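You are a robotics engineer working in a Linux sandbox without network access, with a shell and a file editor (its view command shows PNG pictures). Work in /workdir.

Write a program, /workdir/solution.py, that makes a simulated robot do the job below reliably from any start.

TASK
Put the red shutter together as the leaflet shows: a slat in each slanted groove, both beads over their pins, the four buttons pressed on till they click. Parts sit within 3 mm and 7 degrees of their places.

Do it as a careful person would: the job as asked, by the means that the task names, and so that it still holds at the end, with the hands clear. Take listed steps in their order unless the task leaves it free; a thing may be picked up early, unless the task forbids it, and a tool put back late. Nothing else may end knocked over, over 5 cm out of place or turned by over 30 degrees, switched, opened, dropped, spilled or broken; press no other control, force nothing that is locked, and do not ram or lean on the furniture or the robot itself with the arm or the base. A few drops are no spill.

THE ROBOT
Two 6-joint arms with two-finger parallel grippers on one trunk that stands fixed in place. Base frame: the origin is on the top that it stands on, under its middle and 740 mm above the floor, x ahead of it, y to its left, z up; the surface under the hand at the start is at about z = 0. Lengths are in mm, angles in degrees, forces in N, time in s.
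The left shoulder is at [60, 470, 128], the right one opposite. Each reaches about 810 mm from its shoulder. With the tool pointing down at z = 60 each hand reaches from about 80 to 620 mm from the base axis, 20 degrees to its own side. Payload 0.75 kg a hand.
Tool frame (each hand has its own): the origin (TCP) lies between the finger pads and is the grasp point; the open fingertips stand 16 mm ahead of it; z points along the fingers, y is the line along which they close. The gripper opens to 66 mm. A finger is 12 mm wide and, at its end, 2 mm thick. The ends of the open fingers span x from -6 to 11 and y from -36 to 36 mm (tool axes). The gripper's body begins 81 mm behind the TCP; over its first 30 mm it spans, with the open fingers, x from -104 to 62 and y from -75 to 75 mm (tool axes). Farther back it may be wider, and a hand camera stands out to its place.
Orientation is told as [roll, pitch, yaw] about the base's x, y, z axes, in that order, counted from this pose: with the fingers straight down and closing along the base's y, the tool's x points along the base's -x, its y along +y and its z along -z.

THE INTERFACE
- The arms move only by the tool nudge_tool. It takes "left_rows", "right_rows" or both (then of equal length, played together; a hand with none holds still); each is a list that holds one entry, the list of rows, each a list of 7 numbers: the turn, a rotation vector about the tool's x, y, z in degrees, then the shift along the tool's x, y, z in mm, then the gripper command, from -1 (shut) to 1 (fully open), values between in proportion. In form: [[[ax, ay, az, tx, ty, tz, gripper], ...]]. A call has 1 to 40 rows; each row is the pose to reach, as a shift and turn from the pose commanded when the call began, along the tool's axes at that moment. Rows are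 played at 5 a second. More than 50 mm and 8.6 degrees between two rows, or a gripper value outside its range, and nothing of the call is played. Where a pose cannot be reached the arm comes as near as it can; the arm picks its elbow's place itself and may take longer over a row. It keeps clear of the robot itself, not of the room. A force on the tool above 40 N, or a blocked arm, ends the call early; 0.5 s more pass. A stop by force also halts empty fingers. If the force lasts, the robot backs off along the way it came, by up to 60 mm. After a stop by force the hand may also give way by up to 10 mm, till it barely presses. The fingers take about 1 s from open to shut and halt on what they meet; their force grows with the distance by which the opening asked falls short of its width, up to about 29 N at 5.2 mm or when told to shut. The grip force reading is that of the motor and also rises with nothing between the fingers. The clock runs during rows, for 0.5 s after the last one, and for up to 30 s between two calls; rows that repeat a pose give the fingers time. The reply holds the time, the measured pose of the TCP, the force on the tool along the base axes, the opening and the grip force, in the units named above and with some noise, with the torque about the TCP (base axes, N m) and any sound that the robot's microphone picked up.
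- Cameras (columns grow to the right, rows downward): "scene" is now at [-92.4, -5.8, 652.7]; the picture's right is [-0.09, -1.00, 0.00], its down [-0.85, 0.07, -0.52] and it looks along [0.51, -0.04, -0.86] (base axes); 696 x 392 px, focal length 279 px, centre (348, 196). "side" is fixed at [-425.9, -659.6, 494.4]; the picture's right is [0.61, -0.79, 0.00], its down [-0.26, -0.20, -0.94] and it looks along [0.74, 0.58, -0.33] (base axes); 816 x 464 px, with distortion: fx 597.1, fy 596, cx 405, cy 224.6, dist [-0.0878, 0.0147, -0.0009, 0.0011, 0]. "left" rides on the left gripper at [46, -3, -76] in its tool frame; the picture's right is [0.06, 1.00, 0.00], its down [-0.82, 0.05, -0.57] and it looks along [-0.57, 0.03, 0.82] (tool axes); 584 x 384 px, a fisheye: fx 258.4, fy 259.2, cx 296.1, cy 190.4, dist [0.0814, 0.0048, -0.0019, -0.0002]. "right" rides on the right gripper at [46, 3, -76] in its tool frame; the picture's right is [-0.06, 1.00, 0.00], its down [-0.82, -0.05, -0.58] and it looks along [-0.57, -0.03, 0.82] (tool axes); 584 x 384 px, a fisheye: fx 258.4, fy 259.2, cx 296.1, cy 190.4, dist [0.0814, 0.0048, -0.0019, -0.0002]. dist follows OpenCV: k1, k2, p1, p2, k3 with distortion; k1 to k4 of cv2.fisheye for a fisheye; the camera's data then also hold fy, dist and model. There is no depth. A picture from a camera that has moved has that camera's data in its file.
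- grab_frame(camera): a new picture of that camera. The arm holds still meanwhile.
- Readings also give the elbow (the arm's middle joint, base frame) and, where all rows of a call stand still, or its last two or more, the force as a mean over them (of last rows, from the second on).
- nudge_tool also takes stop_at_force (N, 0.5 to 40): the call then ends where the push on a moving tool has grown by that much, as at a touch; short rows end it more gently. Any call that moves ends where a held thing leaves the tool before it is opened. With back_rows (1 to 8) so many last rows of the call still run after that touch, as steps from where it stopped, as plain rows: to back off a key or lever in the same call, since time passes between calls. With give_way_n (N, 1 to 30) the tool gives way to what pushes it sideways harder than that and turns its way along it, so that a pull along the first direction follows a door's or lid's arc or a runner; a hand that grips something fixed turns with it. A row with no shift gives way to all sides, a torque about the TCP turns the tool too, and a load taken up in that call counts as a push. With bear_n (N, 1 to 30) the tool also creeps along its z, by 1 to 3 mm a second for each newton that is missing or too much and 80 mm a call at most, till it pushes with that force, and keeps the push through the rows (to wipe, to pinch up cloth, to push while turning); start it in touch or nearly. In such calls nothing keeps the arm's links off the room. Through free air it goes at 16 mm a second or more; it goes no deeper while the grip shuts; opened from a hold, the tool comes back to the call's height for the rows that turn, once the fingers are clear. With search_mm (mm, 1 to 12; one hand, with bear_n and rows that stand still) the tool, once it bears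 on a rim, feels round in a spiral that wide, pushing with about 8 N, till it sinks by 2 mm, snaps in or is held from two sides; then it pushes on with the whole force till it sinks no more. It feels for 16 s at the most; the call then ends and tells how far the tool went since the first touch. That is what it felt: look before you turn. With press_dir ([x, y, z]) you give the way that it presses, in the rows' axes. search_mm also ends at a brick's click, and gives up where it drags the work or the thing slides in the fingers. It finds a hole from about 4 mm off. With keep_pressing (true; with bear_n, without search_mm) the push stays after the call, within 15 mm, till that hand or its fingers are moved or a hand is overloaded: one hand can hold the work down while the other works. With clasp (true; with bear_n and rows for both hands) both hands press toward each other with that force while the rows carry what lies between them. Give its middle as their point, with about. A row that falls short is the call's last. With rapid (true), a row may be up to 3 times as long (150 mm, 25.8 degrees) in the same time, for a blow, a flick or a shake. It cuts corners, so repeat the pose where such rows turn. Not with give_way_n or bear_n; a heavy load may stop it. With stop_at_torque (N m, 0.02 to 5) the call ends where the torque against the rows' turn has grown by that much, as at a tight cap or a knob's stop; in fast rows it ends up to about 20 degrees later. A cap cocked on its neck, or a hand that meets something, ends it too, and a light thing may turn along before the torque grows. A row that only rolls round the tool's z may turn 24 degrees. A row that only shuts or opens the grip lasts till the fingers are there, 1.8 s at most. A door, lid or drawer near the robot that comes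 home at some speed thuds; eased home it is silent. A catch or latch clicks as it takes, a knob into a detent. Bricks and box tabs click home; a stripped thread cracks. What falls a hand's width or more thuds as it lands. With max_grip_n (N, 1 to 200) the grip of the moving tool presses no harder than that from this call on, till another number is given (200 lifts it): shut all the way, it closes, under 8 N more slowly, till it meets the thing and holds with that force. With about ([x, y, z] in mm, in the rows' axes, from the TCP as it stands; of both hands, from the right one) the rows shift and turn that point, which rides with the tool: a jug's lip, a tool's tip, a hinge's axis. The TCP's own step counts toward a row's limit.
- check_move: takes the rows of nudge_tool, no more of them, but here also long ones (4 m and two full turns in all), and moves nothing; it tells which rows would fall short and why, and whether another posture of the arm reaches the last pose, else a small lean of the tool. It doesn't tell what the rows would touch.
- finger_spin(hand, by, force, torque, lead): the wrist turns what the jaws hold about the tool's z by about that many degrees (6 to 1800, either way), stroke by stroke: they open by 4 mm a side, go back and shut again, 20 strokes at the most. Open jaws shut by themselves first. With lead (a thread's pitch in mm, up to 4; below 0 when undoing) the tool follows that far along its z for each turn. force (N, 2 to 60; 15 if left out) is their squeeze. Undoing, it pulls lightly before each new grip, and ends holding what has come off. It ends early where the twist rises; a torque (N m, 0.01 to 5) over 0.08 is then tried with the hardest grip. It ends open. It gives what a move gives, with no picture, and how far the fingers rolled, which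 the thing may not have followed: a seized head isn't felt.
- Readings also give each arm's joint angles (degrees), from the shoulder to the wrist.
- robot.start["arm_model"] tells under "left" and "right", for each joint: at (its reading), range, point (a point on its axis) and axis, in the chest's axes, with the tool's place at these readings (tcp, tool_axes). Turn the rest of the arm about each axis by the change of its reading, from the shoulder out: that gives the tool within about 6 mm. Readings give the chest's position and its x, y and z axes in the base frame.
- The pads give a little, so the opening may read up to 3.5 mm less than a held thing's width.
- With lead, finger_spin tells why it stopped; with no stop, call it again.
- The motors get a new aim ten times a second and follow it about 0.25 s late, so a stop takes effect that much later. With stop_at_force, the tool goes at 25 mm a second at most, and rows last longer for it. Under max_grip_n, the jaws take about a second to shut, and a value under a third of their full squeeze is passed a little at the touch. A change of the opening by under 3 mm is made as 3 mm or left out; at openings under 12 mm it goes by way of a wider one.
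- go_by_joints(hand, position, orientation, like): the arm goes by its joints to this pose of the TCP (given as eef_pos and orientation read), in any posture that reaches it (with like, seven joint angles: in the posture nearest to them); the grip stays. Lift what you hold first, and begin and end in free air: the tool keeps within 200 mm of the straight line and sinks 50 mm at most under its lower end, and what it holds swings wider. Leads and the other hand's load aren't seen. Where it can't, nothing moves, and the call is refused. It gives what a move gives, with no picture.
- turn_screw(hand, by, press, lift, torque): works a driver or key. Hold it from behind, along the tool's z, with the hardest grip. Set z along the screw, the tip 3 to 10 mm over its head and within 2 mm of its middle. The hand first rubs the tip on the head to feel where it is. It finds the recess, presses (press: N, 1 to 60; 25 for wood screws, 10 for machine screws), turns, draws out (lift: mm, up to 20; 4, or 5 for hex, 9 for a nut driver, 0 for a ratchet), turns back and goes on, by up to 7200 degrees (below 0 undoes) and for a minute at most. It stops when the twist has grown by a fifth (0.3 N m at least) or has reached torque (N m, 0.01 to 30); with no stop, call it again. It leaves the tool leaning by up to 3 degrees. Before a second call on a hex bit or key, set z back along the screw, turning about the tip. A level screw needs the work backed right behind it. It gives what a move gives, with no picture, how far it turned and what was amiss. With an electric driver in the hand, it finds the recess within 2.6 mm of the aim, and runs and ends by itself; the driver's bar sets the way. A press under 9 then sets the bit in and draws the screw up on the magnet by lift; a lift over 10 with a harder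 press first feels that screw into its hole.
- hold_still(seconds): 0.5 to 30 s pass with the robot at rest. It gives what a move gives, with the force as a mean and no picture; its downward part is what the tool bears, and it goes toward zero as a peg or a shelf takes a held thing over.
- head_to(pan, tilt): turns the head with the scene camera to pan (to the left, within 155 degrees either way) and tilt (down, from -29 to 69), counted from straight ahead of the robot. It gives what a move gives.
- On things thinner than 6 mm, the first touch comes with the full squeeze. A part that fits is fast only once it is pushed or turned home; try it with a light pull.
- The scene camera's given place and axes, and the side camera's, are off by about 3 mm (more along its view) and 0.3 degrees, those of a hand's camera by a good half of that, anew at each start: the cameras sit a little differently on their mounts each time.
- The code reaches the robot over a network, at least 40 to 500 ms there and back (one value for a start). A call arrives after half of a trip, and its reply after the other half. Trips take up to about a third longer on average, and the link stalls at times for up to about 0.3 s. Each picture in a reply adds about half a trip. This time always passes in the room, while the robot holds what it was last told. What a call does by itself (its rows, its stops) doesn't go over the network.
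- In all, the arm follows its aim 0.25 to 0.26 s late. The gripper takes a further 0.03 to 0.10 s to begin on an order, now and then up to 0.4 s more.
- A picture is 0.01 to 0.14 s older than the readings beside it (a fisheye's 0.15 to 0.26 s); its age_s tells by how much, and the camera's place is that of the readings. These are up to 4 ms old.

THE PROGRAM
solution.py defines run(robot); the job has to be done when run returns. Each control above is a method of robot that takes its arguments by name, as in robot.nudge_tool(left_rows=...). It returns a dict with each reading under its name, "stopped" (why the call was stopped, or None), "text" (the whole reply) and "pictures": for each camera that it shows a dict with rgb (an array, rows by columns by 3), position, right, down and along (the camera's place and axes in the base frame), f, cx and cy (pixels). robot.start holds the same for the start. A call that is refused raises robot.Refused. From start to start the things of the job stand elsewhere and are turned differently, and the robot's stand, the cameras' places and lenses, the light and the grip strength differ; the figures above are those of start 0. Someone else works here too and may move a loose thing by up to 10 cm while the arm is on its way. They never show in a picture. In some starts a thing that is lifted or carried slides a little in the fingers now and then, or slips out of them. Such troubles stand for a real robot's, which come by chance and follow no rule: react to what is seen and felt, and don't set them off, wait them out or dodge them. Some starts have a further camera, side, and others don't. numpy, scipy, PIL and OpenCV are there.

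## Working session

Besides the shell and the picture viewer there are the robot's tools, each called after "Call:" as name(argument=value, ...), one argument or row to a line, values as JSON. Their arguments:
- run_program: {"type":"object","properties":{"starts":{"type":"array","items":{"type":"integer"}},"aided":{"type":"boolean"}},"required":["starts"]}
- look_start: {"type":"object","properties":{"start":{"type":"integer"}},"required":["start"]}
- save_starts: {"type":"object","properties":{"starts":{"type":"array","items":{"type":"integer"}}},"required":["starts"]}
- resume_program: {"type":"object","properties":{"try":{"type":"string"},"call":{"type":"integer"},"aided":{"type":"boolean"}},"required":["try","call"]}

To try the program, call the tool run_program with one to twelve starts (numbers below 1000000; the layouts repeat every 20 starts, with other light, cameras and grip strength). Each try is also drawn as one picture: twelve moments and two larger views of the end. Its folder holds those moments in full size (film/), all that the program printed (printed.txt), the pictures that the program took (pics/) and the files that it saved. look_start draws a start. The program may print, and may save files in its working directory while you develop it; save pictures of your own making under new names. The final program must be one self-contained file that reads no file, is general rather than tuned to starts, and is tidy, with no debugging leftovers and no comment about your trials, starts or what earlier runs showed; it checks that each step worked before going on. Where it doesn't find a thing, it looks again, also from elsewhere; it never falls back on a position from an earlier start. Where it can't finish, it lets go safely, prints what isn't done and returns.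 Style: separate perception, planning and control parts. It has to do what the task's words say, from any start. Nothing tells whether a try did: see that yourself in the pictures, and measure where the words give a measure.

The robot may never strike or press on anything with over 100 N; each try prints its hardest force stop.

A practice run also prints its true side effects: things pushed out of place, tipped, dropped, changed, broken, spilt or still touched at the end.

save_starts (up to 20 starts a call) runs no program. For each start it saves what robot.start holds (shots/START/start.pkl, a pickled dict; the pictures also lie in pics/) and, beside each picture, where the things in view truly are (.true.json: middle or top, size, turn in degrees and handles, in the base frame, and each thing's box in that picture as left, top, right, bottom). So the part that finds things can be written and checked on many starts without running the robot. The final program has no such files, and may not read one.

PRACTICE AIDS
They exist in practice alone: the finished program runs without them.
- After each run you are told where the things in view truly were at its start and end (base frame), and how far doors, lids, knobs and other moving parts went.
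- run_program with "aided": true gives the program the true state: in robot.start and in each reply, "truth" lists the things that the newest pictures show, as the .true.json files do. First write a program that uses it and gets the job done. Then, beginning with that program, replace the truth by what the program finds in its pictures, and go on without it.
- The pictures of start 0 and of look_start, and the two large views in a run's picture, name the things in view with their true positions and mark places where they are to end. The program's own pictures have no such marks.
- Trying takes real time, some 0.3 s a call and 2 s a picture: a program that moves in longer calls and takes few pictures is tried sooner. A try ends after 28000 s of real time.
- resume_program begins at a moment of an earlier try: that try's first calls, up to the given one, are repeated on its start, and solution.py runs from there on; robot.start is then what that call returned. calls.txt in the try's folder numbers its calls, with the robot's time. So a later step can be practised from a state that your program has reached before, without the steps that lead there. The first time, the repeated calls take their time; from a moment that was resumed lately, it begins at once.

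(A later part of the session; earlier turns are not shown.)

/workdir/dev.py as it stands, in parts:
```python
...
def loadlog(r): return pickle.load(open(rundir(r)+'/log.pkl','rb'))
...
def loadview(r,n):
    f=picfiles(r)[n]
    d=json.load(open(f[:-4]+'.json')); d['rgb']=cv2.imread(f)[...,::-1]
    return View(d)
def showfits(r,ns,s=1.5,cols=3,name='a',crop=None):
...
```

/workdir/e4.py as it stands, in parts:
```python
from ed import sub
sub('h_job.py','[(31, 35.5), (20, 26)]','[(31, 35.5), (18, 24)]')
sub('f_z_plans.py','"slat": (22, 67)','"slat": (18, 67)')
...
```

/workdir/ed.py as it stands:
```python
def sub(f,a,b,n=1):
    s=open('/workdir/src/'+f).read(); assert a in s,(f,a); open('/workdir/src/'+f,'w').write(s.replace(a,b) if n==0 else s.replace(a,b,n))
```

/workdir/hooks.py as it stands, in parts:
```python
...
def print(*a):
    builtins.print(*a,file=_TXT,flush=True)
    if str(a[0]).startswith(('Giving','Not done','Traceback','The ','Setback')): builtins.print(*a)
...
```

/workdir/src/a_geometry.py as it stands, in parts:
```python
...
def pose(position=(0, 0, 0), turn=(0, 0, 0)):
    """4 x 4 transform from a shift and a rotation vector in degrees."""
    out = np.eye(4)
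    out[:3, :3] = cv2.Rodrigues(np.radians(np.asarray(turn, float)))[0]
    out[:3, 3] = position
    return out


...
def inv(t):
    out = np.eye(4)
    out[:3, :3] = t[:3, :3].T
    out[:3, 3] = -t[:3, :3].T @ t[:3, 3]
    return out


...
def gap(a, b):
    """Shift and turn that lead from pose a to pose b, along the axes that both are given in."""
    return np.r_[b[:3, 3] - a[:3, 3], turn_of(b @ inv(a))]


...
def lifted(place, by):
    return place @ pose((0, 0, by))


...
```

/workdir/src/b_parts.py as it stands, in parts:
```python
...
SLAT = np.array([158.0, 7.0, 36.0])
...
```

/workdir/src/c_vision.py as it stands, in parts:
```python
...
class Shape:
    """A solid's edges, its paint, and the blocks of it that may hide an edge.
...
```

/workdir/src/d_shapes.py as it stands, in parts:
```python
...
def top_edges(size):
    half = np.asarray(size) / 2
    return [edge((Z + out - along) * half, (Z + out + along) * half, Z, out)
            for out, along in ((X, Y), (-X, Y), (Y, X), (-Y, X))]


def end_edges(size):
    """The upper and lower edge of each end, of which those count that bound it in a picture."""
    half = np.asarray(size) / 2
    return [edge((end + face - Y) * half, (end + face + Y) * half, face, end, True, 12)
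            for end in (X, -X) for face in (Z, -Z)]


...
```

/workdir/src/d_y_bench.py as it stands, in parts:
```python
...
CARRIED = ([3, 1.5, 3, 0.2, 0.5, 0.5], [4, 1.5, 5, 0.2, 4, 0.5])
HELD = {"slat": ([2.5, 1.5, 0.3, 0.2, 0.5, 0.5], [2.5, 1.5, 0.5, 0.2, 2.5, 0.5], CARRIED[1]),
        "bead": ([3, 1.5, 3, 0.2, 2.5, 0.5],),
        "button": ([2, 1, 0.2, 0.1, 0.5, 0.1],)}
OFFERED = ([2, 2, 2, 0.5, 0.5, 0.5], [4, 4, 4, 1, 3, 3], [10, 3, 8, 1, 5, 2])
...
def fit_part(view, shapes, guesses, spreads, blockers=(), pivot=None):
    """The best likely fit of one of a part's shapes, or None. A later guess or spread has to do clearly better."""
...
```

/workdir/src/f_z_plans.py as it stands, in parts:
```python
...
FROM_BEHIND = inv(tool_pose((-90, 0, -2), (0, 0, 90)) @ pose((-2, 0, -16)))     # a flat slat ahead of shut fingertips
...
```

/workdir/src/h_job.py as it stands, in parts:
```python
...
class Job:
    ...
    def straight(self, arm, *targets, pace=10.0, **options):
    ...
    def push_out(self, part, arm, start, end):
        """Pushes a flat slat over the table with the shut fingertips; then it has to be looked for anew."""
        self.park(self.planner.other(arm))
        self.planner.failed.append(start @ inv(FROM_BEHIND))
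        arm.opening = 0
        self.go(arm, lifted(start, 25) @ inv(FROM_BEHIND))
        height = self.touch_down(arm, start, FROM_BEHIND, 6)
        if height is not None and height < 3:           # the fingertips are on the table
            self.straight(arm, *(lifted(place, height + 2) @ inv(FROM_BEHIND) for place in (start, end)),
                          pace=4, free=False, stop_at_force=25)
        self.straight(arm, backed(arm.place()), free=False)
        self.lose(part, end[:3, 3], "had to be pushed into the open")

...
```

View /workdir/runs/054_start120/film.png

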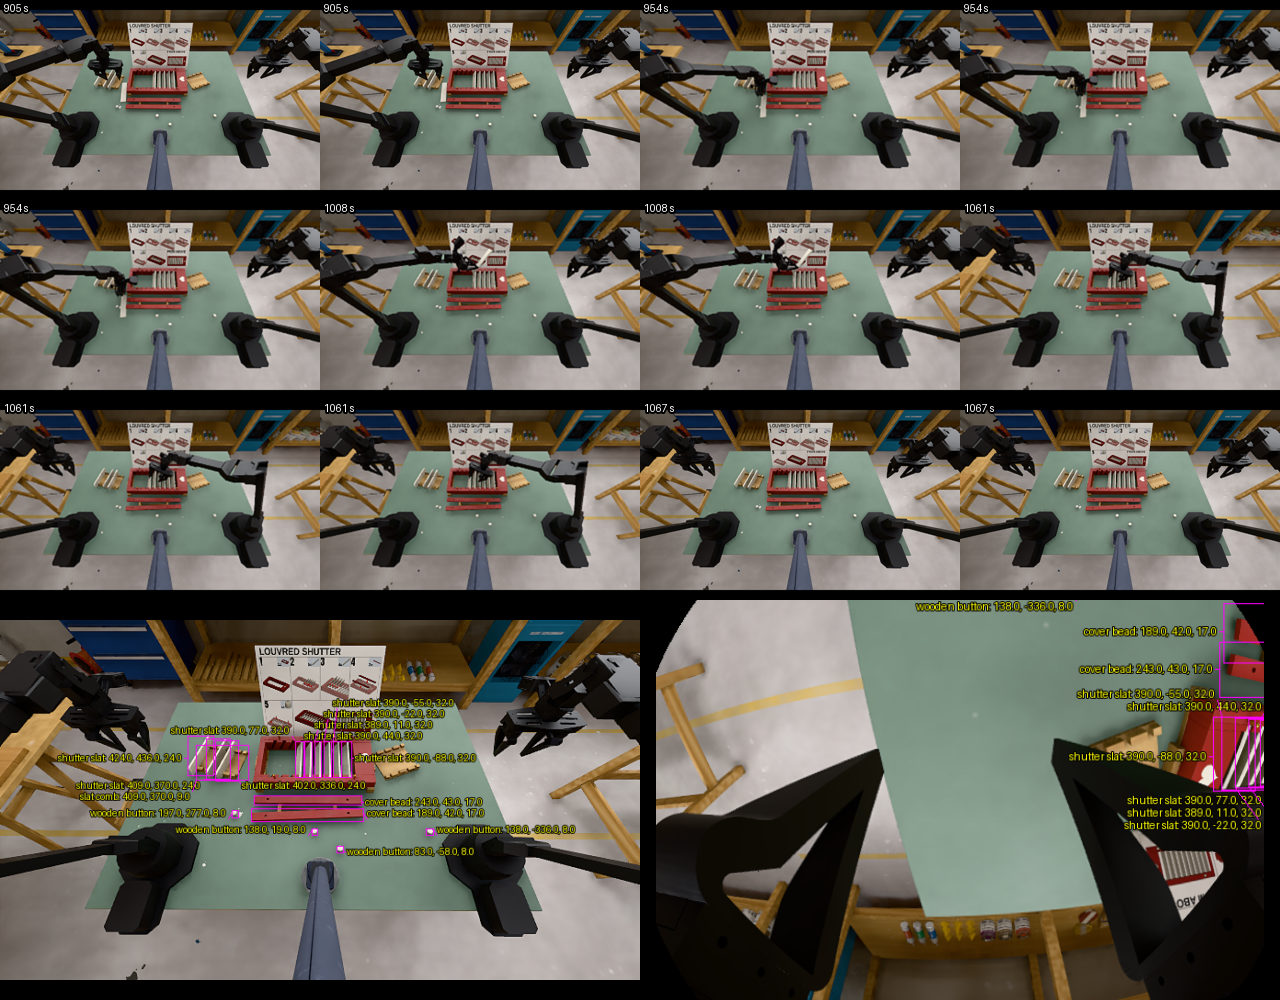

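```bash
cd /workdir; python3 - <<'E'
from ed import sub
sub('h_job.py','''            self.straight(arm, *(lifted(place, height + 2) @ inv(FROM_BEHIND) for place in (start, end)),
                          pace=4, free=False, stop_at_force=25)
''','''            tools = [lifted(place, height + 2) @ inv(FROM_BEHIND) for place in (start, end @ pose(X * 12))]
            self.straight(arm, *tools, pace=4, free=False, stop_at_force=25)
''')
E
grep -n "" runs/051_start112/log.txt | awk -F: '/TAKE bead/{f=1} f' | cut -c1-170 | head -90
```

```text
101:c306 p77 TAKE bead [ 256. -125.   16.] -> [86.  0. 56.] right 0 t=800
102:   p79 held d [ 0.9  1.1 -0.   0.   0.2 -0.7] 181/0.92 181/0.93 165/0.77 179/0.90 156/0.73 151/0.64 
103:   above [ 0.5 -0.3 25.3  0.  -0.1 -0. ] right
104:   p80 stage [ 1.2 -1.6 20.  -0.4  0.  -0.4] F [1.0, 3.0, 15.0] d [-0.  -0.4  0.   0.   0.3  0.3] 182/0.86 183/0.87 166/0.76 152/0.67 156/0.72 152/0.64 
105:   MISS
106:Setback: a bead missed its seat.
107:   p81 held d [ 0.1 -0.1  0.3  0.  -0.1  0.1] 198/0.91 200/0.91 171/0.79 197/0.91 164/0.76 156/0.68 
108:   above [-0.2 -0.3 25.  -0.   0.1  0. ] right
109:   p82 stage [ 0.9 -1.  19.3  0.1  0.3 -0.2] F [1.2, 0.4, 14.9] d [-0.  -0.1  0.1  0.   0.3  0.1] 194/0.95 191/0.94 167/0.80 175/0.83 165/0.80 151/0.66 
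110:   MISS
111:Setback: a bead missed its seat.
112:   p83 held d [ 0.1 -0.1  0.5  0.   0.1  0.1] 192/0.91 192/0.90 183/0.86 177/0.79 164/0.78 153/0.66 
113:   above [-0.2  0.4 24.6  0.1 -0.1  0. ] right
114:   p84 stage [ 1.  -0.1 18.9 -0.1  0.3  0. ] F [-1.7, 0.0, 10.9] d [-0.  -0.1  0.3  0.   0.3  0.1] 189/0.92 189/0.92 174/0.82 173/0.82 169/0.80 164/0.71 
115:   MISS
116:Setback: a bead missed its seat.
117:c337 p84  SET DOWN
118:   stand d 1.3 calls 2 F [-2.0, -6.0, 15.4]
119:c343 p84 TAKE bead [100. -40.   4.] -> [86.  0. 56.] right 0 t=898
120:  [349] nudge_tool stopped in row 9 (right hand): the held thing left the tool; the commanded pose is now the measured one 
121:Setback: a bead is not in the fingers.
122:c352 p86 look bead [102. -40.   0.] lacking 0
123:c352 p86 TAKE bead [105. -48.  17.] -> [86.  0. 56.] right 0 t=922
124:   p89 held d [ 0.1 -0.1  0.4 -0.   0.   0.1] 191/0.92 192/0.93 171/0.78 186/0.87 164/0.74 158/0.63 
125:   above [-0.4  0.3 25.9 -0.2 -0.1  0.1] right
126:   p90 stage [ 0.7 -0.5 19.5 -0.2 -0.1 -0.4] F [1.7, 0.6, 15.1] d [-0.  -0.1 -0.2  0.   0.2  0.1] 188/0.92 185/0.91 165/0.75 166/0.74 151/0.70 154/0.61 
127:   MISS
128:Setback: a bead missed its seat.
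129:   p91 held d [ 0.1  0.   0.4  0.  -0.1 -0. ] 179/0.87 181/0.87 156/0.76 179/0.90 156/0.74 149/0.62 
130:   above [-0.2 -0.4 24.5 -0.2  0.   0.1] right
131:   p92 stage [-0.1 -0.5 19.5 -0.2  0.2 -0. ] F [-6.3, -5.3, 11.7] d [-0.1 -0.  -0.   0.   0.2  0. ] 191/0.94 191/0.94 165/0.78 180/0.85 162/0.74 157/0.65 
132:   MISS
133:Setback: a bead missed its seat.
134:   p93 held d [-0.1 -0.   0.2  0.  -0.   0. ] 173/0.84 173/0.83 159/0.75 182/0.89 154/0.70 156/0.63 
135:   above [ 1.3  1.1 25.8  0.3 -0.2 -0.1] right
136:   p94 stage [-0.1  0.2 13.   0.1  0.3  0.1] F [2.6, 1.3, 3.4] d [ 0.1 -0.1 -0.1  0.   0.1  0. ] 177/0.88 179/0.89 167/0.79 161/0.73 158/0.75 157/0.66 
137:   p95 stage [ 1.5  0.7  4.5 -0.  -0.9  0.1] F [2.9, 0.9, 2.9] d [-0.6  0.2 -2.2  0.2 -0.8 -0.1] 159/0.71 153/0.69 135/0.56 139/0.56 138/0.54 142/0.57 
138:   last [ 1.5  0.7  4.5 -0.  -0.9  0.1] F [2.9, 0.9, 2.9]
139:   p96 seated 1.0 223/0.84 148/0.82 
140:c387 p96 TAKE bead [ 208. -124.   17.] -> [-86.   0.  56.] left 0 t=1014
141:   p98 held d [-0.7 -0.5  0.6 -0.  -0.4  0.4] 196/0.89 197/0.89 182/0.75 170/0.67 174/0.74 166/0.64 
142:   above [ 0.1 -0.6 24.5 -0.1 -0.1 -0. ] left
143:   p99 stage [-0.4 -0.3 13.8  0.3 -0.   0. ] F [1.4, -3.4, 3.8] d [ 0.3  0.2  0.4 -0.   0.4 -0.1] 201/0.92 200/0.91 178/0.77 168/0.67 171/0.71 164/0.62 
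144:   p100 stage [-0.3 -0.4  3.1  0.2 -0.4  0. ] F [2.1, -2.7, 6.7] d [0. 0. 0. 0. 0. 0.] 167/0.69 NOFIT
145:   last [-0.3 -0.4  3.1  0.2 -0.4  0. ] F [2.1, -2.7, 6.7]
146:   p101 seated 2.4 166/0.83 
147:c409 p101 TAKE button [197. 178.   8.] -> [  86. -130.   68.] right 28 t=1069
148:Setback: a button is not where it was.
149:c415 p103 look button [197. 178.   0.] lacking 0
150:c415 p103 TAKE button [ 122. -261.    8.] -> [  86. -130.   68.] right 0 t=1094
151:   stand d 0.6 calls 2 F [1.3, 1.8, 13.3]
152:   p105 held d [-0.   0.1 -0.   0.   0.   0. ] 31/0.84 
153:   above [-0.3 -0.4 15.3 -0.   0.5  0.1] right
154:   coax [0.2 0.3 2. ] -> [-0.5  1.1  1.8] [2.4, 2.0, -0.8]
155:   p106 stage [-0.5  1.   1.8  0.2  0.6  0.1] F [2.4, 2.0, -0.8] d [ 0. -0. -0.  0.  0. -0.] 30/0.84 
156:   last [-0.5  1.   1.8  0.2  0.6  0.1] F [2.4, 2.0, -0.8]
157:   push 7.0 [479.1, -210.9, 92.3] [-3.6, -2.1, 11.0]
158:  [441] nudge_tool  heard: snap
159:   push 12.0 [479.4, -211.0, 91.3] [3.3, 1.5, 16.3]
160:c442 p106 TAKE button [460. 290.   8.] -> [ 86. 130.  68.] left 14 t=1162
161:   stand d -0.2 calls 2 F [1.6, -1.2, 12.2]
162:   p108 held d [-0.2  0.2  0.  -0.  -0.   0. ] 33/0.78 
163:   above [-0.9 -1.  11.3 -0.2  0.2 -0.1] left
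164:   coax [-0.3  0.2  1.7] -> [-0.5  0.3  1.8] [0.8, 0.0, 0.7]
165:   p109 stage [-0.4  0.4  1.8 -0.1 -0.  -0. ] F [0.8, 0.0, 0.7] d [-0.1  0.2  0.  -0.  -0.   0. ] 33/0.80 
166:   last [-0.4  0.4  1.8 -0.1 -0.  -0. ] F [0.8, 0.0, 0.7]
167:   push 7.0 [478.8, 44.6, 94.4] [6.2, -5.7, 16.4]
168:  [469] nudge_tool  heard: snap
169:   push 12.0 [478.6, 45.0, 93.3] [1.9, -2.2, 19.1]
170:c470 p109 TAKE button [261. 405.   8.] -> [ -86. -130.   68.] left 0 t=1230
171:Setback: a button is not where it was.
172:c474 p111 look button [261. 405.   0.] lacking 0
173:c474 p111 TAKE button [182. 459.   8.] -> [ -86. -130.   68.] left -28 t=1244
174:c484 p112  SET DOWN
175:   stand d 0.3 calls 3 F [-2.6, 5.3, 15.6]
176:c491 p112 TAKE button [180. 160.   8.] -> [ -86. -130.   68.] right 28 t=1310
177:   stand d 0.4 calls 2 F [-3.3, -2.2, 11.6]
178:   p114 held d [-0.7  0.   0.3  0.2 -0.9 -0.3] 31/0.78 
179:   above [-0.5  0.  13.8 -0.1  0.3  0.1] right
180:   coax [2.6 0.5 6.8] -> [ 0.3 -0.3  2.8] [3.9, 3.4, 3.6]
181:   coax [ 0.3 -0.3  2.8] -> [-0.  -0.2  2.6] [2.9, 1.4, -2.9]
182:   p115 stage [-0.  -0.2  2.6  0.1  0.2  0.3] F [2.9, 1.4, -2.9] d [0. 0. 0. 0. 0. 0.] 14/0.37 NOFIT
183:   last [-0.  -0.2  2.6  0.1  0.2  0.3] F [2.9, 1.4, -2.9]
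184:   push 7.0 [306.6, -212.3, 93.6] [-0.2, 1.3, 11.4]
185:   push 12.0 [306.3, -213.0, 92.9] [1.2, 3.4, 18.0]
186:   push 17.0 [306.3, -213.1, 92.9] [0.8, 1.8, 24.4]
187:   push 22.0 [306.3, -213.2, 92.9] [1.8, 2.6, 29.2]
188:  [522] nudge_tool  heard: snap
189:   push 26.0 [306.6, -213.2, 92.6] [4.2, 5.1, 35.0]
190:c523 p115 TAKE button [358. 167.   8.] -> [-86. 130.  68.] left 0 t=1384
```

```bash
cd /workdir; grep -n "" runs/051_start116/log.txt | grep -B8 -A6 "Setback" | cut -c1-190 | head -110
```

```text
63:   p55 stage [ 0.4  0.5 31.3  0.2 -0.1  0. ] F [-4.4, -7.5, 1.2] d [-0.1 -0.4  0.3 -0.   0.1 -0.3] 69/0.80/0.83 68/0.80/0.84 69/0.82 
64:   p56 stage [ 0.7 -0.1 17.8  0.1 -0.1  0.1] F [-5.0, -9.1, 0.7] d [ 0.1  0.2  0.  -0.1  0.   0. ] 70/0.80/0.82 69/0.80 73/0.85 
65:   last [ 0.7 -0.1 17.8  0.1 -0.1  0.1] F [-5.0, -9.1, 0.7]
66:   p57 seated 12.9 315/0.88 66/0.87 [ 0.  -0.8 11.4 -1.6 -1.1 -0.3]
67:   p58 seated 14.7 374/0.91 75/1.00 [ 1.2  0.2 13.1  1.4  1.2 -0.1]
68:   p59 seated 14.9 302/0.89 66/0.84/0.00 73/0.92 [-0.2 -0.2 13.9  0.2  0.7 -0.1]
69:   push 5.0 [390.5, 66.1, 55.5] [-7.1, -13.3, 5.8]
70:   push 10.0 [390.8, 66.5, 55.1] [-7.4, -15.5, 12.8]
71:Setback: a slat had to be pushed home.
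72:   p60 seated -0.5 337/0.95 63/0.94 
73:c221 p60 TAKE slat [455. 373.  24.] -> [ 0. 90. 32.] left 0 t=552
74:c228 p61  PASS
75:   p62 offered [ 1.8 -1.   0.6  0.   3.1 -0.2] 84/0.86/0.86 100/0.99
76:   p63 held d [0. 0. 0. 0. 0. 0.] 64/0.85/0.00 65/0.88/0.00 NOFIT
77:Setback: a slat is not seen to sit well in the fingers.
78:c238 p63  PASS
79:   p64 offered [ 1.6  0.1 -3.2 -0.   0.3 -0.1] 100/0.99
80:c246 p64  PASS
81:   p65 offered [ 3.2  0.7 -0.6 -0.   0.1  0.3] 101/0.99
82:   p66 held d [-1.9 -0.  -0.7 -0.  -0.  -0.3] 75/0.88 77/0.89 
83:   stand d -0.8 calls 2 F [-2.4, -5.6, 3.5]
--
99:c299 p76 TAKE slat [454. 305.  24.] -> [  0. 156.  32.] left 0 t=749
100:   p78 held d [ 0.2  0.2 -0.3  0.  -0.1 -0.1] 83/0.94 
101:   stand d -0.4 calls 2 F [6.7, -10.8, 1.9]
102:   p79 held d [ 0.1 -0.1  0.1  0.   0.2  0.1] 80/0.93 
103:   above [ 0.   0.9 46.9  0.1  0.  -0.1] left
104:   p80 stage [ 0.6 -0.5 30.9  0.1  0.1  0.1] F [7.6, -10.0, -1.4] d [-0. -0.  0.  0. -0.  0.] 64/0.88 53/0.66/0.89 62/0.83/0.00 
105:   p81 stage [-0.  -0.2 17.5 -0.1  0.2  0. ] F [7.1, -10.4, -2.5] d [0. 0. 0. 0. 0. 0.] 54/0.86/0.00 54/0.84/0.00 55/0.83/0.00 NOFIT
106:   MISS
107:Setback: a slat missed its seat.
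108:   p82 held d [ 0.   0.   0.1  0.  -0.1  0. ] 75/0.91 
109:   stand d -0.7 calls 2 F [-4.4, 4.0, 9.4]
110:   p83 held d [ 0.1 -0.1  0.5  0.   0.6 -0.1] 79/0.93/0.94 
111:   above [-0.2 -0.4 45.7  0.1  0.2 -0. ] left
112:   p84 stage [ 0.   1.1 33.1 -0.6 -0.1  0.3] F [6.7, -12.8, -0.5] d [0. 0. 0. 0. 0. 0.] 64/0.87/0.00 62/0.84/0.00 60/0.81/0.00 NOFIT
113:   MISS
114:Setback: a slat missed its seat.
115:   p85 held d [-0.   0.1  0.3  0.  -0.1 -0. ] 74/0.89/0.89 73/0.88/0.88 
116:   stand d 0.0 calls 2 F [6.0, -10.0, 1.7]
117:   p86 held d [ 0.  -0.   0.   0.   0.   0.1] 77/0.91 
118:   above [ 0.3 -0.2 46.6 -0.  -0.1  0. ] left
119:   p87 stage [ 0.1 -0.4 30.9 -0.  -0.2  0.1] F [6.2, -8.9, -1.6] d [-0.1 -0.   0.   0.   0.   0. ] 68/0.91 
120:   p88 stage [ 0.4 -0.4 19.3 -0.1 -0.1  0.1] F [4.9, -8.6, -2.1] d [0. 0. 0. 0. 0. 0.] 57/0.86/0.00 55/0.86/0.00 55/0.84/0.00 NOFIT
121:   MISS
122:Setback: a slat missed its seat.
123:c341 p88  PASS
124:   p89 offered [-0.9  0.2  1.5 -0.  -0.1  0.1] 101/0.99/1.00
125:c349 p89  PASS
126:   p90 offered [-1.6  0.8 -1.2 -0.   0.1 -0.4] 100/0.99
127:   p91 held d [ 2.1  0.1 -0.7  0.  -0.1  0. ] 75/0.90/0.90 75/0.90/0.90 
128:   stand d -0.5 calls 2 F [7.3, -10.3, 1.6]
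129:   p92 held d [ 0.  -0.   0.2  0.   0.2 -0. ] 77/0.92 
130:   above [-0.  -0.  48.8 -0.2  0.1  0.1] left
131:   p93 stage [ 0.5  0.1 32.  -0.1  0.1  0. ] F [6.5, -9.3, -1.2] d [-0.  -0.1  0.   0.   0.   0.1] 68/0.94 
132:   p94 stage [ 0.4  0.5 17.6 -0.1  5.1 -0.2] F [6.7, -9.2, -0.8] d [-0.1  0.5  1.5 -0.   5.   0.2] 58/0.86/0.00 39/0.57/0.78 58/0.87/0.00 
133:   MISS
134:Setback: a slat missed its seat.
135:   p95 held d [-0.3 -0.3  1.5  0.5 -7.4 -0.5] 68/0.69/0.91 71/0.86/0.86 
136:   stand d -5.0 calls 3 F [7.1, -10.9, 2.6]
137:   p96 held d [ 0.1 -0.2  0.3 -0.   0.5  0.2] 78/0.93 
138:   above [ 0.1  0.4 46.1 -0.   0.  -0.3] left
139:   p97 stage [-0.2  0.2 30.5  0.2  0.3 -0. ] F [8.1, -11.0, -1.6] d [ 0. -0.  0.  0.  0.  0.] 60/0.88 63/0.87/0.00 49/0.82/0.00 
140:   p98 stage [-0.4 -0.1 18.6  0.1  0.3 -0.1] F [7.1, -10.3, -2.4] d [0. 0. 0. 0. 0. 0.] 55/0.83/0.00 57/0.85/0.00 56/0.85/0.00 NOFIT
141:   MISS
142:Setback: a slat missed its seat.
143:   p99 held d [-0.5  0.2  6.8  0.1 -0.  -0. ] 74/0.90/0.92 
144:   stand d -6.4 calls 4 F [4.1, -8.0, 15.8]
145:   p100 held d [ 0.3 -0.1  1.  -0.2  0.9 -0.2] 76/0.91/0.91 
146:   above [ 0.2  0.1 47.6 -0.   0.1 -0. ] left
147:   p101 stage [ 0.4  0.5 33.7 -0.2 -0.1  0.3] F [7.5, -12.4, 0.0] d [ 0.   0.1  0.  -0.1 -0.   0.1] 60/0.87/0.88 50/0.65/0.87 54/0.81/0.00 
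148:   p102 stage [-0.2  0.1 21.1 -0.  -0.4  0.1] F [6.6, -10.7, -1.2] d [-0.   0.1 -0.  -0.1 -0.1  0.1] 63/0.88/0.89 45/0.57/0.77 59/0.84/0.00 
```

```bash
cd /workdir; cat src/c_vision.py src/d_shapes.py; grep -n "def showfits" -A25 dev.py
```

```text
# ============================== perception ==============================

GAMMA = 1.5
BLOOM = 0.4                 # by about so many pixels blur makes a thing look larger or smaller all round
VITAL = 0.55                # so much of a vital edge has to show
BRIGHTNESS = 150            # a darker picture is brightened to this


class View:
    """A picture with its camera's lens and the place that the robot gives for it."""

    def __init__(self, picture):
        self.rgb = cv2.GaussianBlur(np.asarray(picture["rgb"], np.float32) ** GAMMA, (0, 0), 0.6) ** (1 / GAMMA)
        self.size = np.array(self.rgb.shape[1::-1])
        self.rgb *= np.clip(BRIGHTNESS / (np.percentile(self.rgb.max(-1), 80) + 1), 1, 2.5)
        self.focal = np.array([picture["f"], picture.get("fy", picture["f"])], float)
        self.centre = np.array([picture["cx"], picture["cy"]], float) - 0.5
        self.fisheye = picture.get("model") == "fisheye"
        self.k = np.r_[picture.get("dist", []), np.zeros(4)][:4]
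        axes = np.array([picture["right"], picture["down"], picture["along"]], float).T
        self.place = from_axes(axes, picture["position"])
        self.finger_line = 0.3 * self.size[1] * self.fisheye        # below this row, what is black is a finger

    def bend(self, t):
        t2, k = t * t, self.k
        return 1 + t2 * (k[0] + t2 * (k[1] + t2 * (k[2] + t2 * k[3])))

    def pixels(self, points):
        """Where points, given in the camera's axes, show."""
        if self.fisheye:
            off = np.hypot(points[..., 0], points[..., 1]) + 1e-9
            angle = np.minimum(np.arctan2(off, points[..., 2]), 1.6)
            scale = angle * self.bend(angle) / off
        else:
            scale = 1 / np.maximum(points[..., 2], 1e-3)
        return points[..., :2] * scale[..., None] * self.focal + self.centre

    def shows(self, pixels, margin=4):
        inside = ((pixels > margin) & (pixels < self.size - 1 - margin)).all(-1)
        if self.fisheye:
            inside &= np.linalg.norm(pixels - self.centre, axis=-1) < 0.5 * self.size[0] - margin
        return inside

    def colours(self, pixels):
        flat = pixels.reshape(-1, pixels.shape[-2], 2).astype(np.float32)
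        out = cv2.remap(self.rgb, flat, None, cv2.INTER_LINEAR, borderMode=cv2.BORDER_REPLICATE)
        return out.reshape(pixels.shape[:-1] + (3,))


def ramp(value, low, high):
    return np.clip((value - low) / (high - low), 0, 1)


def red(c):
    return ramp((c[..., 0] - 2 * c[..., 1] + c[..., 2]) / (c[..., 0] + 40), 0.08, 0.2) * ramp(c[..., 0], 35, 55) \
        * ramp(c[..., 0] - c[..., 2], 15, 35)


def green(c):
    return ramp((2 * c[..., 1] - c[..., 0] - c[..., 2]) / (c[..., 1] + 30), 0.07, 0.14) \
        * ramp(c[..., 1] - c[..., 0], 0, 8)


def pale(c):
    top = c.max(-1)
    return (1 - ramp((top - c.min(-1)) / (top + 10), 0.3, 0.42)) * ramp(top, 70, 100) * (1 - green(c))


def black(c):
    tint = np.maximum(1.6 * (c[..., 0] - c[..., 1]), 4 * (c[..., 1] - np.maximum(c[..., 0], c[..., 2])))
    return 1 - ramp(np.maximum(c.max(-1), tint + 15), 55, 75)


def edge(a, b, first, second, smooth=False, least=4):
    """Sample points along a straight edge, each with its direction and the normals of its two faces."""
    a, b = np.asarray(a, float), np.asarray(b, float)
    trim = min(1.5 / norm(b - a), 0.3)
    return [(a + t * (b - a), unit(b - a), unit(first), unit(second), np.full(3, smooth))
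            for t in np.linspace(trim, 1 - trim, max(least, int(norm(b - a) / 4)))]


def rim(middle, radius, count, first, second, smooth=False):
    """Sample points round a level circle between two faces, whose normals rise by these angles from outward."""
    outs = [np.array([np.cos(a), np.sin(a), 0]) for a in np.arange(count) * 2 * np.pi / count]
    normal = lambda out, rise: out * np.cos(np.radians(rise)) + Z * np.sin(np.radians(rise))
    return [(middle + radius * out, np.cross(Z, out), normal(out, first), normal(out, second), np.full(3, smooth))
            for out in outs]


class Shape:
    """A solid's edges, its paint, and the blocks of it that may hide an edge.

    vital: groups of edges; if one of each group shows, the others may fade into a background of the same paint."""

    def __init__(self, edges, paint, solids=(), vital=()):
        self.points, self.along, self.first, self.second, smooth = np.concatenate(edges).transpose(1, 0, 2)
        self.edge = np.repeat(np.arange(len(edges)), [len(samples) for samples in edges])
        self.smooth, self.paint, self.solids, self.vital = smooth[:, 0] > 0, paint, list(solids), vital

    def visible(self, view, seen, blockers):
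        """Edge points in view, for the pose `seen` in the camera's axes: index, pixel, outward normal, crease."""
        eye = inv(seen)[:3, 3]
        sight = unit(eye - self.points)
        one, two = (sight * self.first).sum(1), (sight * self.second).sum(1)
        pixels = view.pixels(apply(seen, self.points))
        keep = np.where(self.smooth, one * two < 0, np.maximum(one, two) > 0.1) & view.shows(pixels)
        lifted = self.points + 0.3 * (self.first + self.second)
        for box in self.solids + [b.moved(inv(seen)) for b in blockers]:
            keep[keep] = ~box.hides(lifted[keep], eye)
        index = np.flatnonzero(keep)
        own = np.where(((one > 0.1) | (one > two))[index, None], self.first[index], self.second[index])
        other = self.first[index] + self.second[index] - own
        inward = own * (own * other).sum(1, keepdims=True) - other
        tangent = unit(view.pixels(apply(seen, self.points[index] + 0.2 * self.along[index])) - pixels[index])
        normal = tangent[:, ::-1] * [1, -1]
        side = view.pixels(apply(seen, self.points[index] + 0.2 * inward)) - pixels[index]
        normal *= -np.sign((side * normal).sum(1, keepdims=True))
        return index, pixels[index], normal, np.minimum(one, two)[index] > 0


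def find_edges(view, pixels, normals, crease, paint, reach):
    """Searches along each normal for where the paint ends: offset in pixels, found, hidden by a finger, faded."""
    steps = np.arange(-reach - 2.5, reach + 2.6, 0.5)
    strip = view.colours(pixels[:, None] + normals[:, None] * steps[:, None])
    inner = (strip[:, 0:-10] + strip[:, 1:-9] + strip[:, 2:-8]) / 3
    outer = (strip[:, 8:-2] + strip[:, 9:-1] + strip[:, 10:]) / 3
    change = inner - outer
    light = strip ** GAMMA
    slope = ((light[:, 4:-6] - light[:, 6:-4]) * unit(change)).sum(-1)
    offsets, by_fingers = steps[5:-5], pixels[:, 1] > view.finger_line
    score = np.minimum(np.linalg.norm(change, axis=-1), 90) * paint(inner) * (1 - black(outer) * by_fingers[:, None])
    score *= np.where(crease[:, None], change.sum(-1) > 0, 1)
    if reach > 6:
        score *= np.where(crease[:, None], 1, 1 - 0.6 * paint(outer))
    score *= 1 - 0.5 * (offsets / reach) ** 2
    peak = (slope[:, 1:-1] >= slope[:, :-2]) & (slope[:, 1:-1] > slope[:, 2:])
    best = (score[:, 1:-1] * peak).argmax(1) + 1
    row = np.arange(len(best))
    before, at, after = slope[row, best - 1], slope[row, best], slope[row, best + 1]
    fine = 0.25 * (before - after) / np.minimum(before - 2 * at + after, -1e-6)
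    found = (score[row, best] > 16) & peak[row, best - 1]
    middle = len(offsets) // 2
    hidden = np.maximum(black(inner[:, middle]), black(outer[:, middle])) * by_fingers > 0.5
    faded = paint(inner[:, middle]) * paint(outer[:, middle]) > 0.5
    return offsets[best] + np.clip(fine, -0.3, 0.3), found, hidden, faded


class Fit:
    """A pose in the camera's axes, with how well the picture bears it out.

    count: the edge points that match; share: their share; fair: their share of those that have not faded."""

    def __init__(self, seen, covariance, count=0, share=0.0, fair=0.0):
        self.seen, self.covariance, self.count, self.share, self.fair = seen, covariance, count, share, fair


def borne_out(shape, matched, tested):
    """The share of the tested points that match: edge by edge, and in all, with long edges held to a few votes."""
    hits, tests = (np.bincount(shape.edge[points], minlength=shape.edge[-1] + 1) for points in (matched, tested))
    shares, votes = hits / np.maximum(tests, 1), np.minimum(tests, 6)
    return shares, votes @ shares / max(votes.sum(), 1)


def fit_shape(view, shape, seen, spread, reaches=(8, 5, 3, 2), pivot=None, blockers=()):
    """Moves the shape from the pose `seen` till its edges lie on the picture's.

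    spread holds the uncertainty of that pose: three shifts and three turns in the axes `pivot`."""
    pivot = np.eye(4) if pivot is None else pivot
    local, state, weight = inv(pivot) @ seen, np.zeros(7), 1 / np.r_[spread, BLOOM] ** 2
    placed = lambda s: pivot @ pose(s[:3], s[3:6]) @ local
    for reach in reaches:
        index, pixels, normals, crease = shape.visible(view, placed(state), blockers)
        if len(index) < 6:
            return Fit(seen, np.diag(spread) ** 2)
        offsets, found, hidden, faded = find_edges(view, pixels, normals, crease, shape.paint, reach)
        points, normals = shape.points[index[found]], normals[found]
        marks = pixels[found] + normals * offsets[found, None]
        misfit = lambda s: ((view.pixels(apply(placed(s), points)) - marks) * normals).sum(1) + s[6]
        for scale in (reach / 2, reach / 4, reach / 5):
            errors = misfit(state)
            slopes = np.stack([(misfit(state + 0.01 * d) - errors) / 0.01 for d in np.eye(7)], 1)
            trust = 1 / (1 + (errors / scale) ** 2) ** 2 / (0.5 * reach) ** 2
            information = slopes.T @ (slopes * trust[:, None]) + np.diag(weight)
            state = state - np.linalg.solve(information, slopes.T @ (errors * trust) + weight * state)
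    matched = index[found][np.abs(misfit(state)) < 0.8]
    shares, share = borne_out(shape, matched, index[found | ~hidden])
    fair = borne_out(shape, matched, index[found | ~hidden & ~faded])[1] if shape.vital else share
    fair *= all(shares[group].max() > VITAL for group in shape.vital)
    return Fit(placed(state), np.linalg.inv(information)[:6, :6], len(matched), share, fair)


def frame_shape():
    top, foot, edges = FRAME_TOP, FRAME_FOOT, []
    outer, inner, deep, first, last = 99.65, 70.27, 80.18, -135.5, 180.4
    for s in (1, -1):
        edges += [((outer * s, -200, top), (outer * s, 200, top), Z, s * X),
                  ((outer * s, -165, foot), (outer * s, 165, foot), -Z, s * X),
                  ((-outer, 199.7 * s, top), (outer, 199.7 * s, top), Z, s * Y),
                  ((inner * s, first, foot), (inner * s, 160, foot), -Z, -s * X)]
        corners = np.r_[first, np.c_[MOUTHS - 6.5, MOUTHS + 6.5].ravel(), last]
        edges += [((inner * s, a, top), (inner * s, b, top), Z, -s * X) for a, b in corners.reshape(-1, 2)]
        for y in MOUTHS:
            edges += [((inner * s, y - 6.5, top), (deep * s, y - 6.5, top), Z, Y + Z),
                      ((inner * s, y + 6.5, top), (deep * s, y + 6.5, top), Z, -Y),
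                      ((deep * s, y - 6.5, top), (deep * s, y + 6.5, top), Z, -s * X)]
    edges += [((-inner, first, top), (inner, first, top), Z, Y), ((-inner, last, top), (inner, last, top), Z, -Y),
              ((-inner, first, foot), (inner, first, foot), -Z, Y)]
    return Shape([edge(*e) for e in edges], red, FRAME_BLOCKS)


def top_edges(size):
    half = np.asarray(size) / 2
    return [edge((Z + out - along) * half, (Z + out + along) * half, Z, out)
            for out, along in ((X, Y), (-X, Y), (Y, X), (-Y, X))]


def end_edges(size):
    """The upper and lower edge of each end, of which those count that bound it in a picture."""
    half = np.asarray(size) / 2
    return [edge((end + face - Y) * half, (end + face + Y) * half, face, end, True, 12)
            for end in (X, -X) for face in (Z, -Z)]


def foot_edges(size):
    """The middle part of each lower long edge, of which those count that bound a side in a picture."""
    half = np.asarray(size) * [0.22, 0.5, 0.5]
    return [edge((side - Z - X) * half, (side - Z + X) * half, side, -Z, True) for side in (Y, -Y)]


FRAME_SHAPE = frame_shape()
SLAT_SHAPE = Shape(top_edges(SLAT) + foot_edges(SLAT), pale, vital=([0, 1], [2, 4], [3, 5]))
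SEATED_SLAT_SHAPE = Shape(top_edges(SLAT), pale, vital=([0], [1], [2, 3]))
FLAT_SHAPE = Shape(top_edges(SIZES["flat slat"]), pale, vital=([0], [1], [2], [3]))
HELD_SLAT_SHAPE = Shape(top_edges(SLAT)[2:] + end_edges(SLAT), pale, vital=([0], [1], [4, 5]))
BEAD_EDGES = top_edges(BEAD - [0.5, 0.5, 0]) + [rim(X * s * PIN_SPAN + Z * 4.5, 3.6, 32, 90, 180) for s in (1, -1)]
BEAD_SHAPE = Shape(BEAD_EDGES, red)
SEATED_BEAD_SHAPE = Shape(BEAD_EDGES, red, [pin.moved(inv(BEAD_SEATS[0])) for pin in PINS[:2]])
CAP_SHAPE = Shape([rim(Z * 6.3, 8.0, 36, 80, 9)], pale)
BUTTON_SHAPE = Shape([rim(Z * 6.3, 8.0, 48, 80, 12, True) + rim(Z * 2.5, 8.8, 48, 12, 0, True),
                      rim(-Z * 8, 8.5, 48, 0, -90, True)], pale)
SHAPES = {"slat": [SLAT_SHAPE], "flat slat": [FLAT_SHAPE], "bead": [BEAD_SHAPE], "button": [BUTTON_SHAPE, CAP_SHAPE]}
SEATED_SHAPES = {"slat": [SEATED_SLAT_SHAPE], "bead": [SEATED_BEAD_SHAPE], "button": SHAPES["button"]}
HELD_SHAPES = {"slat": HELD_SLAT_SHAPE, "bead": BEAD_SHAPE, "button": BUTTON_SHAPE}
31:def showfits(r,ns,s=1.5,cols=3,name='a',crop=None):
32-    L=loadlog(r); ims=[]
33-    for n in ns:
34-        v=loadview(r,n); im=cv2.resize(v.rgb,None,fx=s,fy=s,interpolation=cv2.INTER_CUBIC).clip(0,255).astype(np.uint8)
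35-        for l in L:
36-            if l[0]=='fit' and l[1]==n and l[3] in globals():
37-                shape=globals()[l[3]]; idx,px,nr,cr=shape.visible(v,l[9],[Box(a,b) for a,b in l[8]])
38-                if not len(idx): continue
39-                off,found,hid,fad=find_edges(v,px,nr,cr,shape.paint,2)
40-                for p,o,f,h in zip(px,off,found,hid):
41-                    col=(0,255,0) if f and abs(o)<.8 else ((0,128,255) if h else (255,255,0))
42-                    cv2.circle(im,tuple(np.round((p+.5)*s-.5).astype(int)),1,col,-1)
43-        if crop: im=im[int(crop[1]*s):int(crop[3]*s),int(crop[0]*s):int(crop[2]*s)].copy()
44-        cv2.putText(im,str(n),(5,18),0,.6,(0,255,255),2); ims.append(im)
45-    h=max(i.shape[0] for i in ims); w=max(i.shape[1] for i in ims)
46-    save(name,grid([np.pad(i,((0,h-i.shape[0]),(0,w-i.shape[1]),(0,0))) for i in ims],cols))
47-def bestfits(r,shape):
48-    best={}
49-    for l in loadlog(r):
50-        if l[0]=='fit' and l[3]==shape and l[2]!='scene' and (l[1] not in best or l[11]*min(l[10],30)>best[l[1]][11]*min(best[l[1]][10],30)): best[l[1]]=l
51-    return best
52-def zoom(v,shape,seen,blockers=(),half=None,size=300,text='',dots=True):
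53-    c=v.pixels(seen[:3,3]); half=half or max(20,int(258*20/norm(seen[:3,3]))); s=size/(2*half)
54-    M=np.array([[s,0,size/2-s*c[0]],[0,s,size/2-s*c[1]]]); im=cv2.warpAffine(v.rgb,M,(size,size),flags=cv2.INTER_CUBIC).clip(0,255).astype(np.uint8)
55-    idx,px,nr,cr=shape.visible(v,seen,blockers)
56-    if len(idx) and dots:
```

```bash
cd /workdir; python3 -c "
from dev import *
showfits('051_start116',[63,81,84,88,97,98],1.6,3,crop=(150,0,430,260))"
```

```text
(no output)
```

View /workdir/v/a.png

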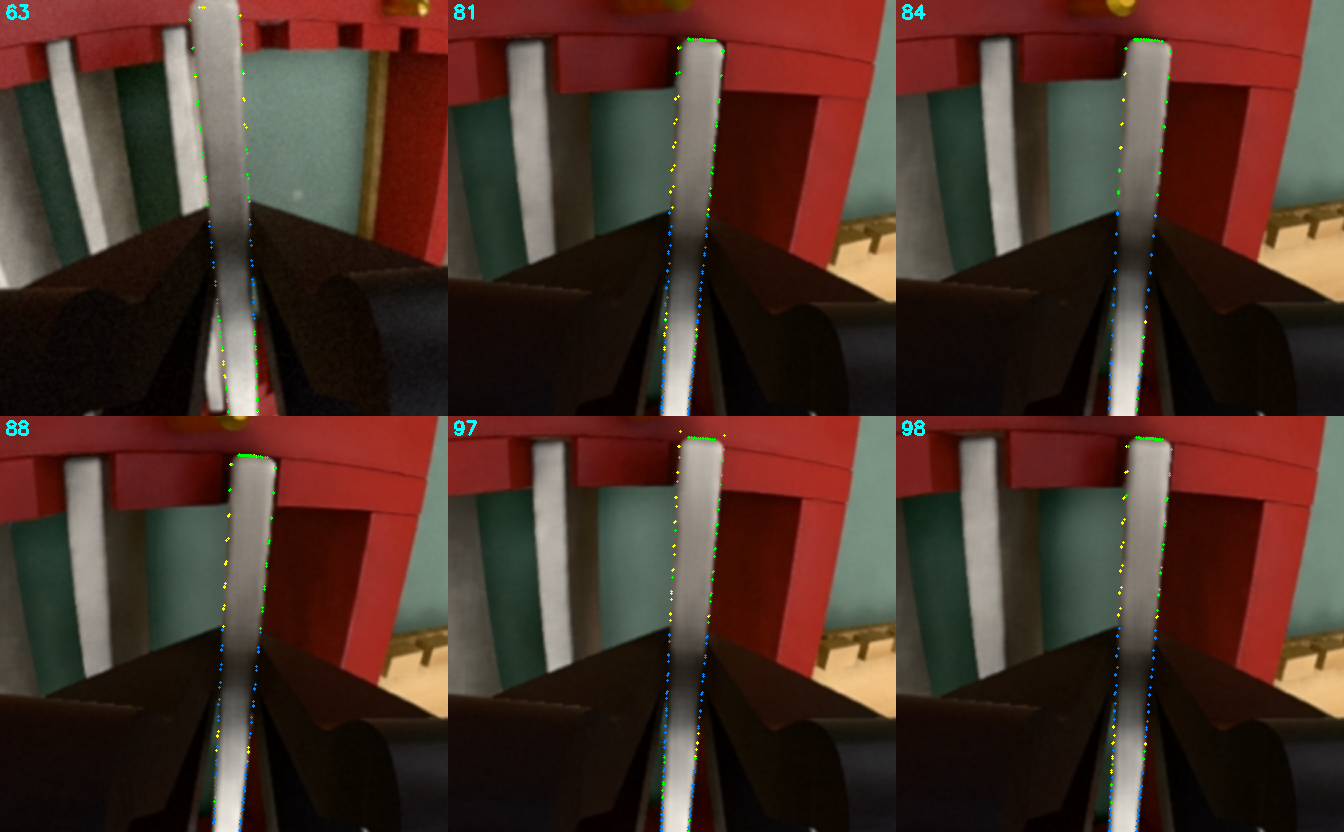

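```bash
cd /workdir; cat s3.py; echo ------; cat s4.py; echo -----; sed -n 1,30p dev.py; grep -n "'fit'" hooks.py
```

```text
# all spreads on every logged held-slat picture
import os; os.environ['OMP_NUM_THREADS']=os.environ['OPENBLAS_NUM_THREADS']='1'
from dev import *
import re
from multiprocessing import Pool
def ends(v,f):
    sh=HELD_SLAT_SHAPE; idx,px,nr,cr=sh.visible(v,f.seen,()); off,found,hid,fad=find_edges(v,px,nr,cr,sh.paint,2); e=sh.edge[idx]; ok=found&(np.abs(off)<1)
    return [ok[np.isin(e,g)].mean() if np.isin(e,g).any() else -1 for g in([2,3],[4,5])]
def job(r):
    L=loadlog(r); out=[]; done=set(); txt=open(rundir(r)+'/log.txt').read()
    for l in L:
        if l[0]!='fit' or l[3]!='HELD_SLAT_SHAPE' or l[1] in done: continue
        done.add(l[1]); m=re.search(r'   p%d (stage|held)'%l[1],txt)
        if not m: continue
        role=m.group(1) if list(l[5])==HELD['slat'][0] else 'hover'
        v=loadview(r,l[1]); v.place=l[12]; fs=[]
        for sp in (CARRIED if role=='hover' else HELD['slat']):
            f=fit_in(v,HELD_SLAT_SHAPE,l[-1],sp,(14,10,7,5,3,2),(),v.place@l[7],24); d=inv(l[-1])@f.place
            fs.append((f.share,f.fair,f.count,np.r_[d[:3,3],turn_of(d)],ends(v,f)))
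            if f.share>.9 and f.fair>.9: break
        out.append((r,l[1],role,fs))
    return out
R=sum(Pool(2).map(job,[os.path.basename(d) for p in sys.argv[1:] for d in sorted(glob.glob('runs/%s*'%p))],1),[])
pickle.dump(R,open('/tmp/s3.pkl','wb'))
------
import pickle,numpy as np
np.set_printoptions(precision=1,suppress=True,linewidth=220)
R=pickle.load(open('/tmp/s3.pkl','rb')); R=[r for r in R if not(r[0]=='034_start56' and r[1]>74)]
for role in('hover','held','stage'):
    S=[r for r in R if r[2]==role]; print(role,len(S),'far end unseen in first',sum(r[3][0][4][0]<.5 for r in S))
    for r in S:
        f=r[3]
        if f[0][4][0]<.5 or any(g[0]>f[0][0]+.08 and np.abs(g[3]-f[0][3]).max()>1 for g in f[1:]): print('  ',r[0],r[1],' | '.join('%.2f/%.2f far%.1f %s'%(g[0],g[1],g[4][0],g[3][[0,2,4]]) for g in f))
-----
import glob,pickle,sys
exec(''.join(open(f).read() for f in sorted(glob.glob('/workdir/src/*.py'))))
np.set_printoptions(precision=2,suppress=True,linewidth=220)
def save(n,rgb): cv2.imwrite('/workdir/v/'+n+'.png',np.ascontiguousarray(np.clip(rgb,0,255).astype(np.uint8)[...,::-1]))
def overlay(view,items,s=2,blockers=()):
    im=cv2.resize(view.rgb,None,fx=s,fy=s,interpolation=cv2.INTER_CUBIC).clip(0,255).astype(np.uint8)
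    for shape,seen in items:
        idx,px,n,cr=shape.visible(view,seen,blockers)
        if not len(idx): continue
        off,found,hid,fad=find_edges(view,px,n,cr,shape.paint,2)
        for p,o,f,h in zip(px,off,found,hid):
            col=(0,255,0) if f and abs(o)<.8 else ((0,128,255) if h else (255,255,0))
            cv2.circle(im,tuple(np.round((p+.5)*s-.5).astype(int)),1,col,-1)
    return im
def grid(ims,cols):
    ims=list(ims)
    while len(ims)%cols: ims.append(np.zeros_like(ims[0]))
    return np.vstack([np.hstack(ims[i:i+cols]) for i in range(0,len(ims),cols)])
class FakeRobot:
    class Refused(Exception): pass
    def __init__(s,k):
        import truth; s.start=truth.start(k)
import json,os
def rundir(r): return sorted(glob.glob('/workdir/runs/%03d_*'%r))[0] if isinstance(r,int) else '/workdir/runs/'+r
def loadlog(r): return pickle.load(open(rundir(r)+'/log.pkl','rb'))
def picfiles(r): return [f for f in sorted(glob.glob(rundir(r)+'/pics/*.png'),key=lambda f:int(os.path.basename(f).split('_')[0])) if not os.path.basename(f).startswith('000')]
def loadview(r,n):
    f=picfiles(r)[n]
    d=json.load(open(f[:-4]+'.json')); d['rgb']=cv2.imread(f)[...,::-1]
    return View(d)
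28:    rec=('fit',getattr(view,'n',-1),getattr(view,'camera','scene'),name[0] if name else '?',seen,spread,reaches,pivot,[(b.place,2*b.half) for b in blockers],f.seen,f.count,f.share,view.place.copy(),getattr(view,'joints',None),f.covariance)
```

```bash
cd /workdir; cat > s9.py <<'E'
import os; os.environ['OMP_NUM_THREADS']=os.environ['OPENBLAS_NUM_THREADS']='1'
from dev import *
import re
from multiprocessing import Pool
NEW=Shape(top_edges(SLAT)[2:] + end_edges(SLAT), pale, vital=([0, 1], [4, 5]))
OLD=Shape(top_edges(SLAT)[2:] + end_edges(SLAT), pale, vital=([0], [1], [4, 5]))
def job(r):
    L=loadlog(r); out=[]; done=set()
    for l in L:
        if l[0]!='fit' or l[3]!='HELD_SLAT_SHAPE' or l[1] in done: continue
        done.add(l[1]); sp=list(l[5])
        role,spreads=('held',HELD['slat']) if sp==HELD['slat'][0] else ('hover',CARRIED) if sp==CARRIED[0] else ('offered',OFFERED)
        v=loadview(r,l[1]); v.place=np.eye(4)
        if role=='offered': v.finger_line=np.inf
        fs=[fit_part(v,[s],[l[4]],spreads,pivot=l[7]) for s in (OLD,NEW)]
        d=[None if f is None else (f.share,f.fair,gap(l[4],f.place)) for f in fs]
        out.append((r,l[1],role,d))
    return out
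R=sum(Pool(2).map(job,[os.path.basename(d) for p in sys.argv[1:] for d in sorted(glob.glob('runs/%s*'%p))],1),[])
np.set_printoptions(precision=1,suppress=True,linewidth=220)
print(len(R))
for r,n,role,(a,b) in R:
    if (a is None)!=(b is None) or a is None or np.abs(a[2]-b[2]).max()>.7:
        print(r,n,role,*['None' if x is None else '%.2f/%.2f %s'%x for x in (a,b)],sep='  ')
E
time timeout 570 python3 s9.py 051
```

```text
534
051_start116  63  hover  None  None
051_start116  81  held  0.87/0.87 [-1.6 -0.3  3.  -1.4 -0.2  0.2]  0.86/0.86 [-1.8  0.7  0.8  0.3 -0.1  0.1]
051_start116  84  held  None  0.87/0.88 [-0.2  2.   1.5  0.1  0.   0. ]
051_start116  98  held  None  0.83/0.84 [-1.8  0.7  0.8  0.4 -0.1  0.1]
051_start121  20  hover  None  0.80/0.91 [-1.4 -1.8  4.5  0.2 -0.1  0.2]
051_start121  30  held  0.64/0.71 [-0.3  2.3  1.4 -0.3 -0.6  0.9]  0.71/0.76 [-0.5  2.7  1.3 -1.  -0.9  0.9]
real	1m3.499s
user	1m59.790s
sys	0m0.477s
```

```bash
cd /workdir; time timeout 570 python3 s9.py 045 048 039 04[0-4]
```

```text
multiprocessing.pool.RemoteTraceback: 
"""
Traceback (most recent call last):
  File "/workdir/s9.py", line 8, in job
    L=loadlog(r); out=[]; done=set()
  File "/workdir/dev.py", line 25, in loadlog
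    def loadlog(r): return pickle.load(open(rundir(r)+'/log.pkl','rb'))
                                       ~~~~^^^^^^^^^^^^^^^^^^^^^^^^^^^
FileNotFoundError: [Errno 2] No such file or directory: '/workdir/runs/040_start73/log.pkl'
"""

The above exception was the direct cause of the following exception:

Traceback (most recent call last):
  File "/workdir/s9.py", line 19, in <module>
    R=sum(Pool(2).map(job,[os.path.basename(d) for p in sys.argv[1:] for d in sorted(glob.glob('runs/%s*'%p))],1),[])
          ~~~~~~~~~~~^^^^^^^^^^^^^^^^^^^^^^^^^^^^^^^^^^^^^^^^^^^^^^^^^^^^^^^^^^^^^^^^^^^^^^^^^^^^^^^^^^^^^^^^^^^^
FileNotFoundError: [Errno 2] No such file or directory: '/workdir/runs/040_start73/log.pkl'

real	2m4.932s
user	3m59.110s
sys	0m1.065s
```

```bash
cd /workdir; time timeout 570 python3 s9.py 045 048
```

```text
1004
045_start79  74  held  None  0.86/0.86 [ 0.3 -3.  -1.8  0.3 -0.2  0.3]
048_start101  26  held  0.71/0.79 [ 0.4 -0.3 -1.3 -1.7  0.3  0.5]  0.73/0.77 [ 0.1 -1.8 -2.7 -1.3 -0.2  0.2]
real	1m24.506s
user	2m41.:00s
sys	0m0.616s
```

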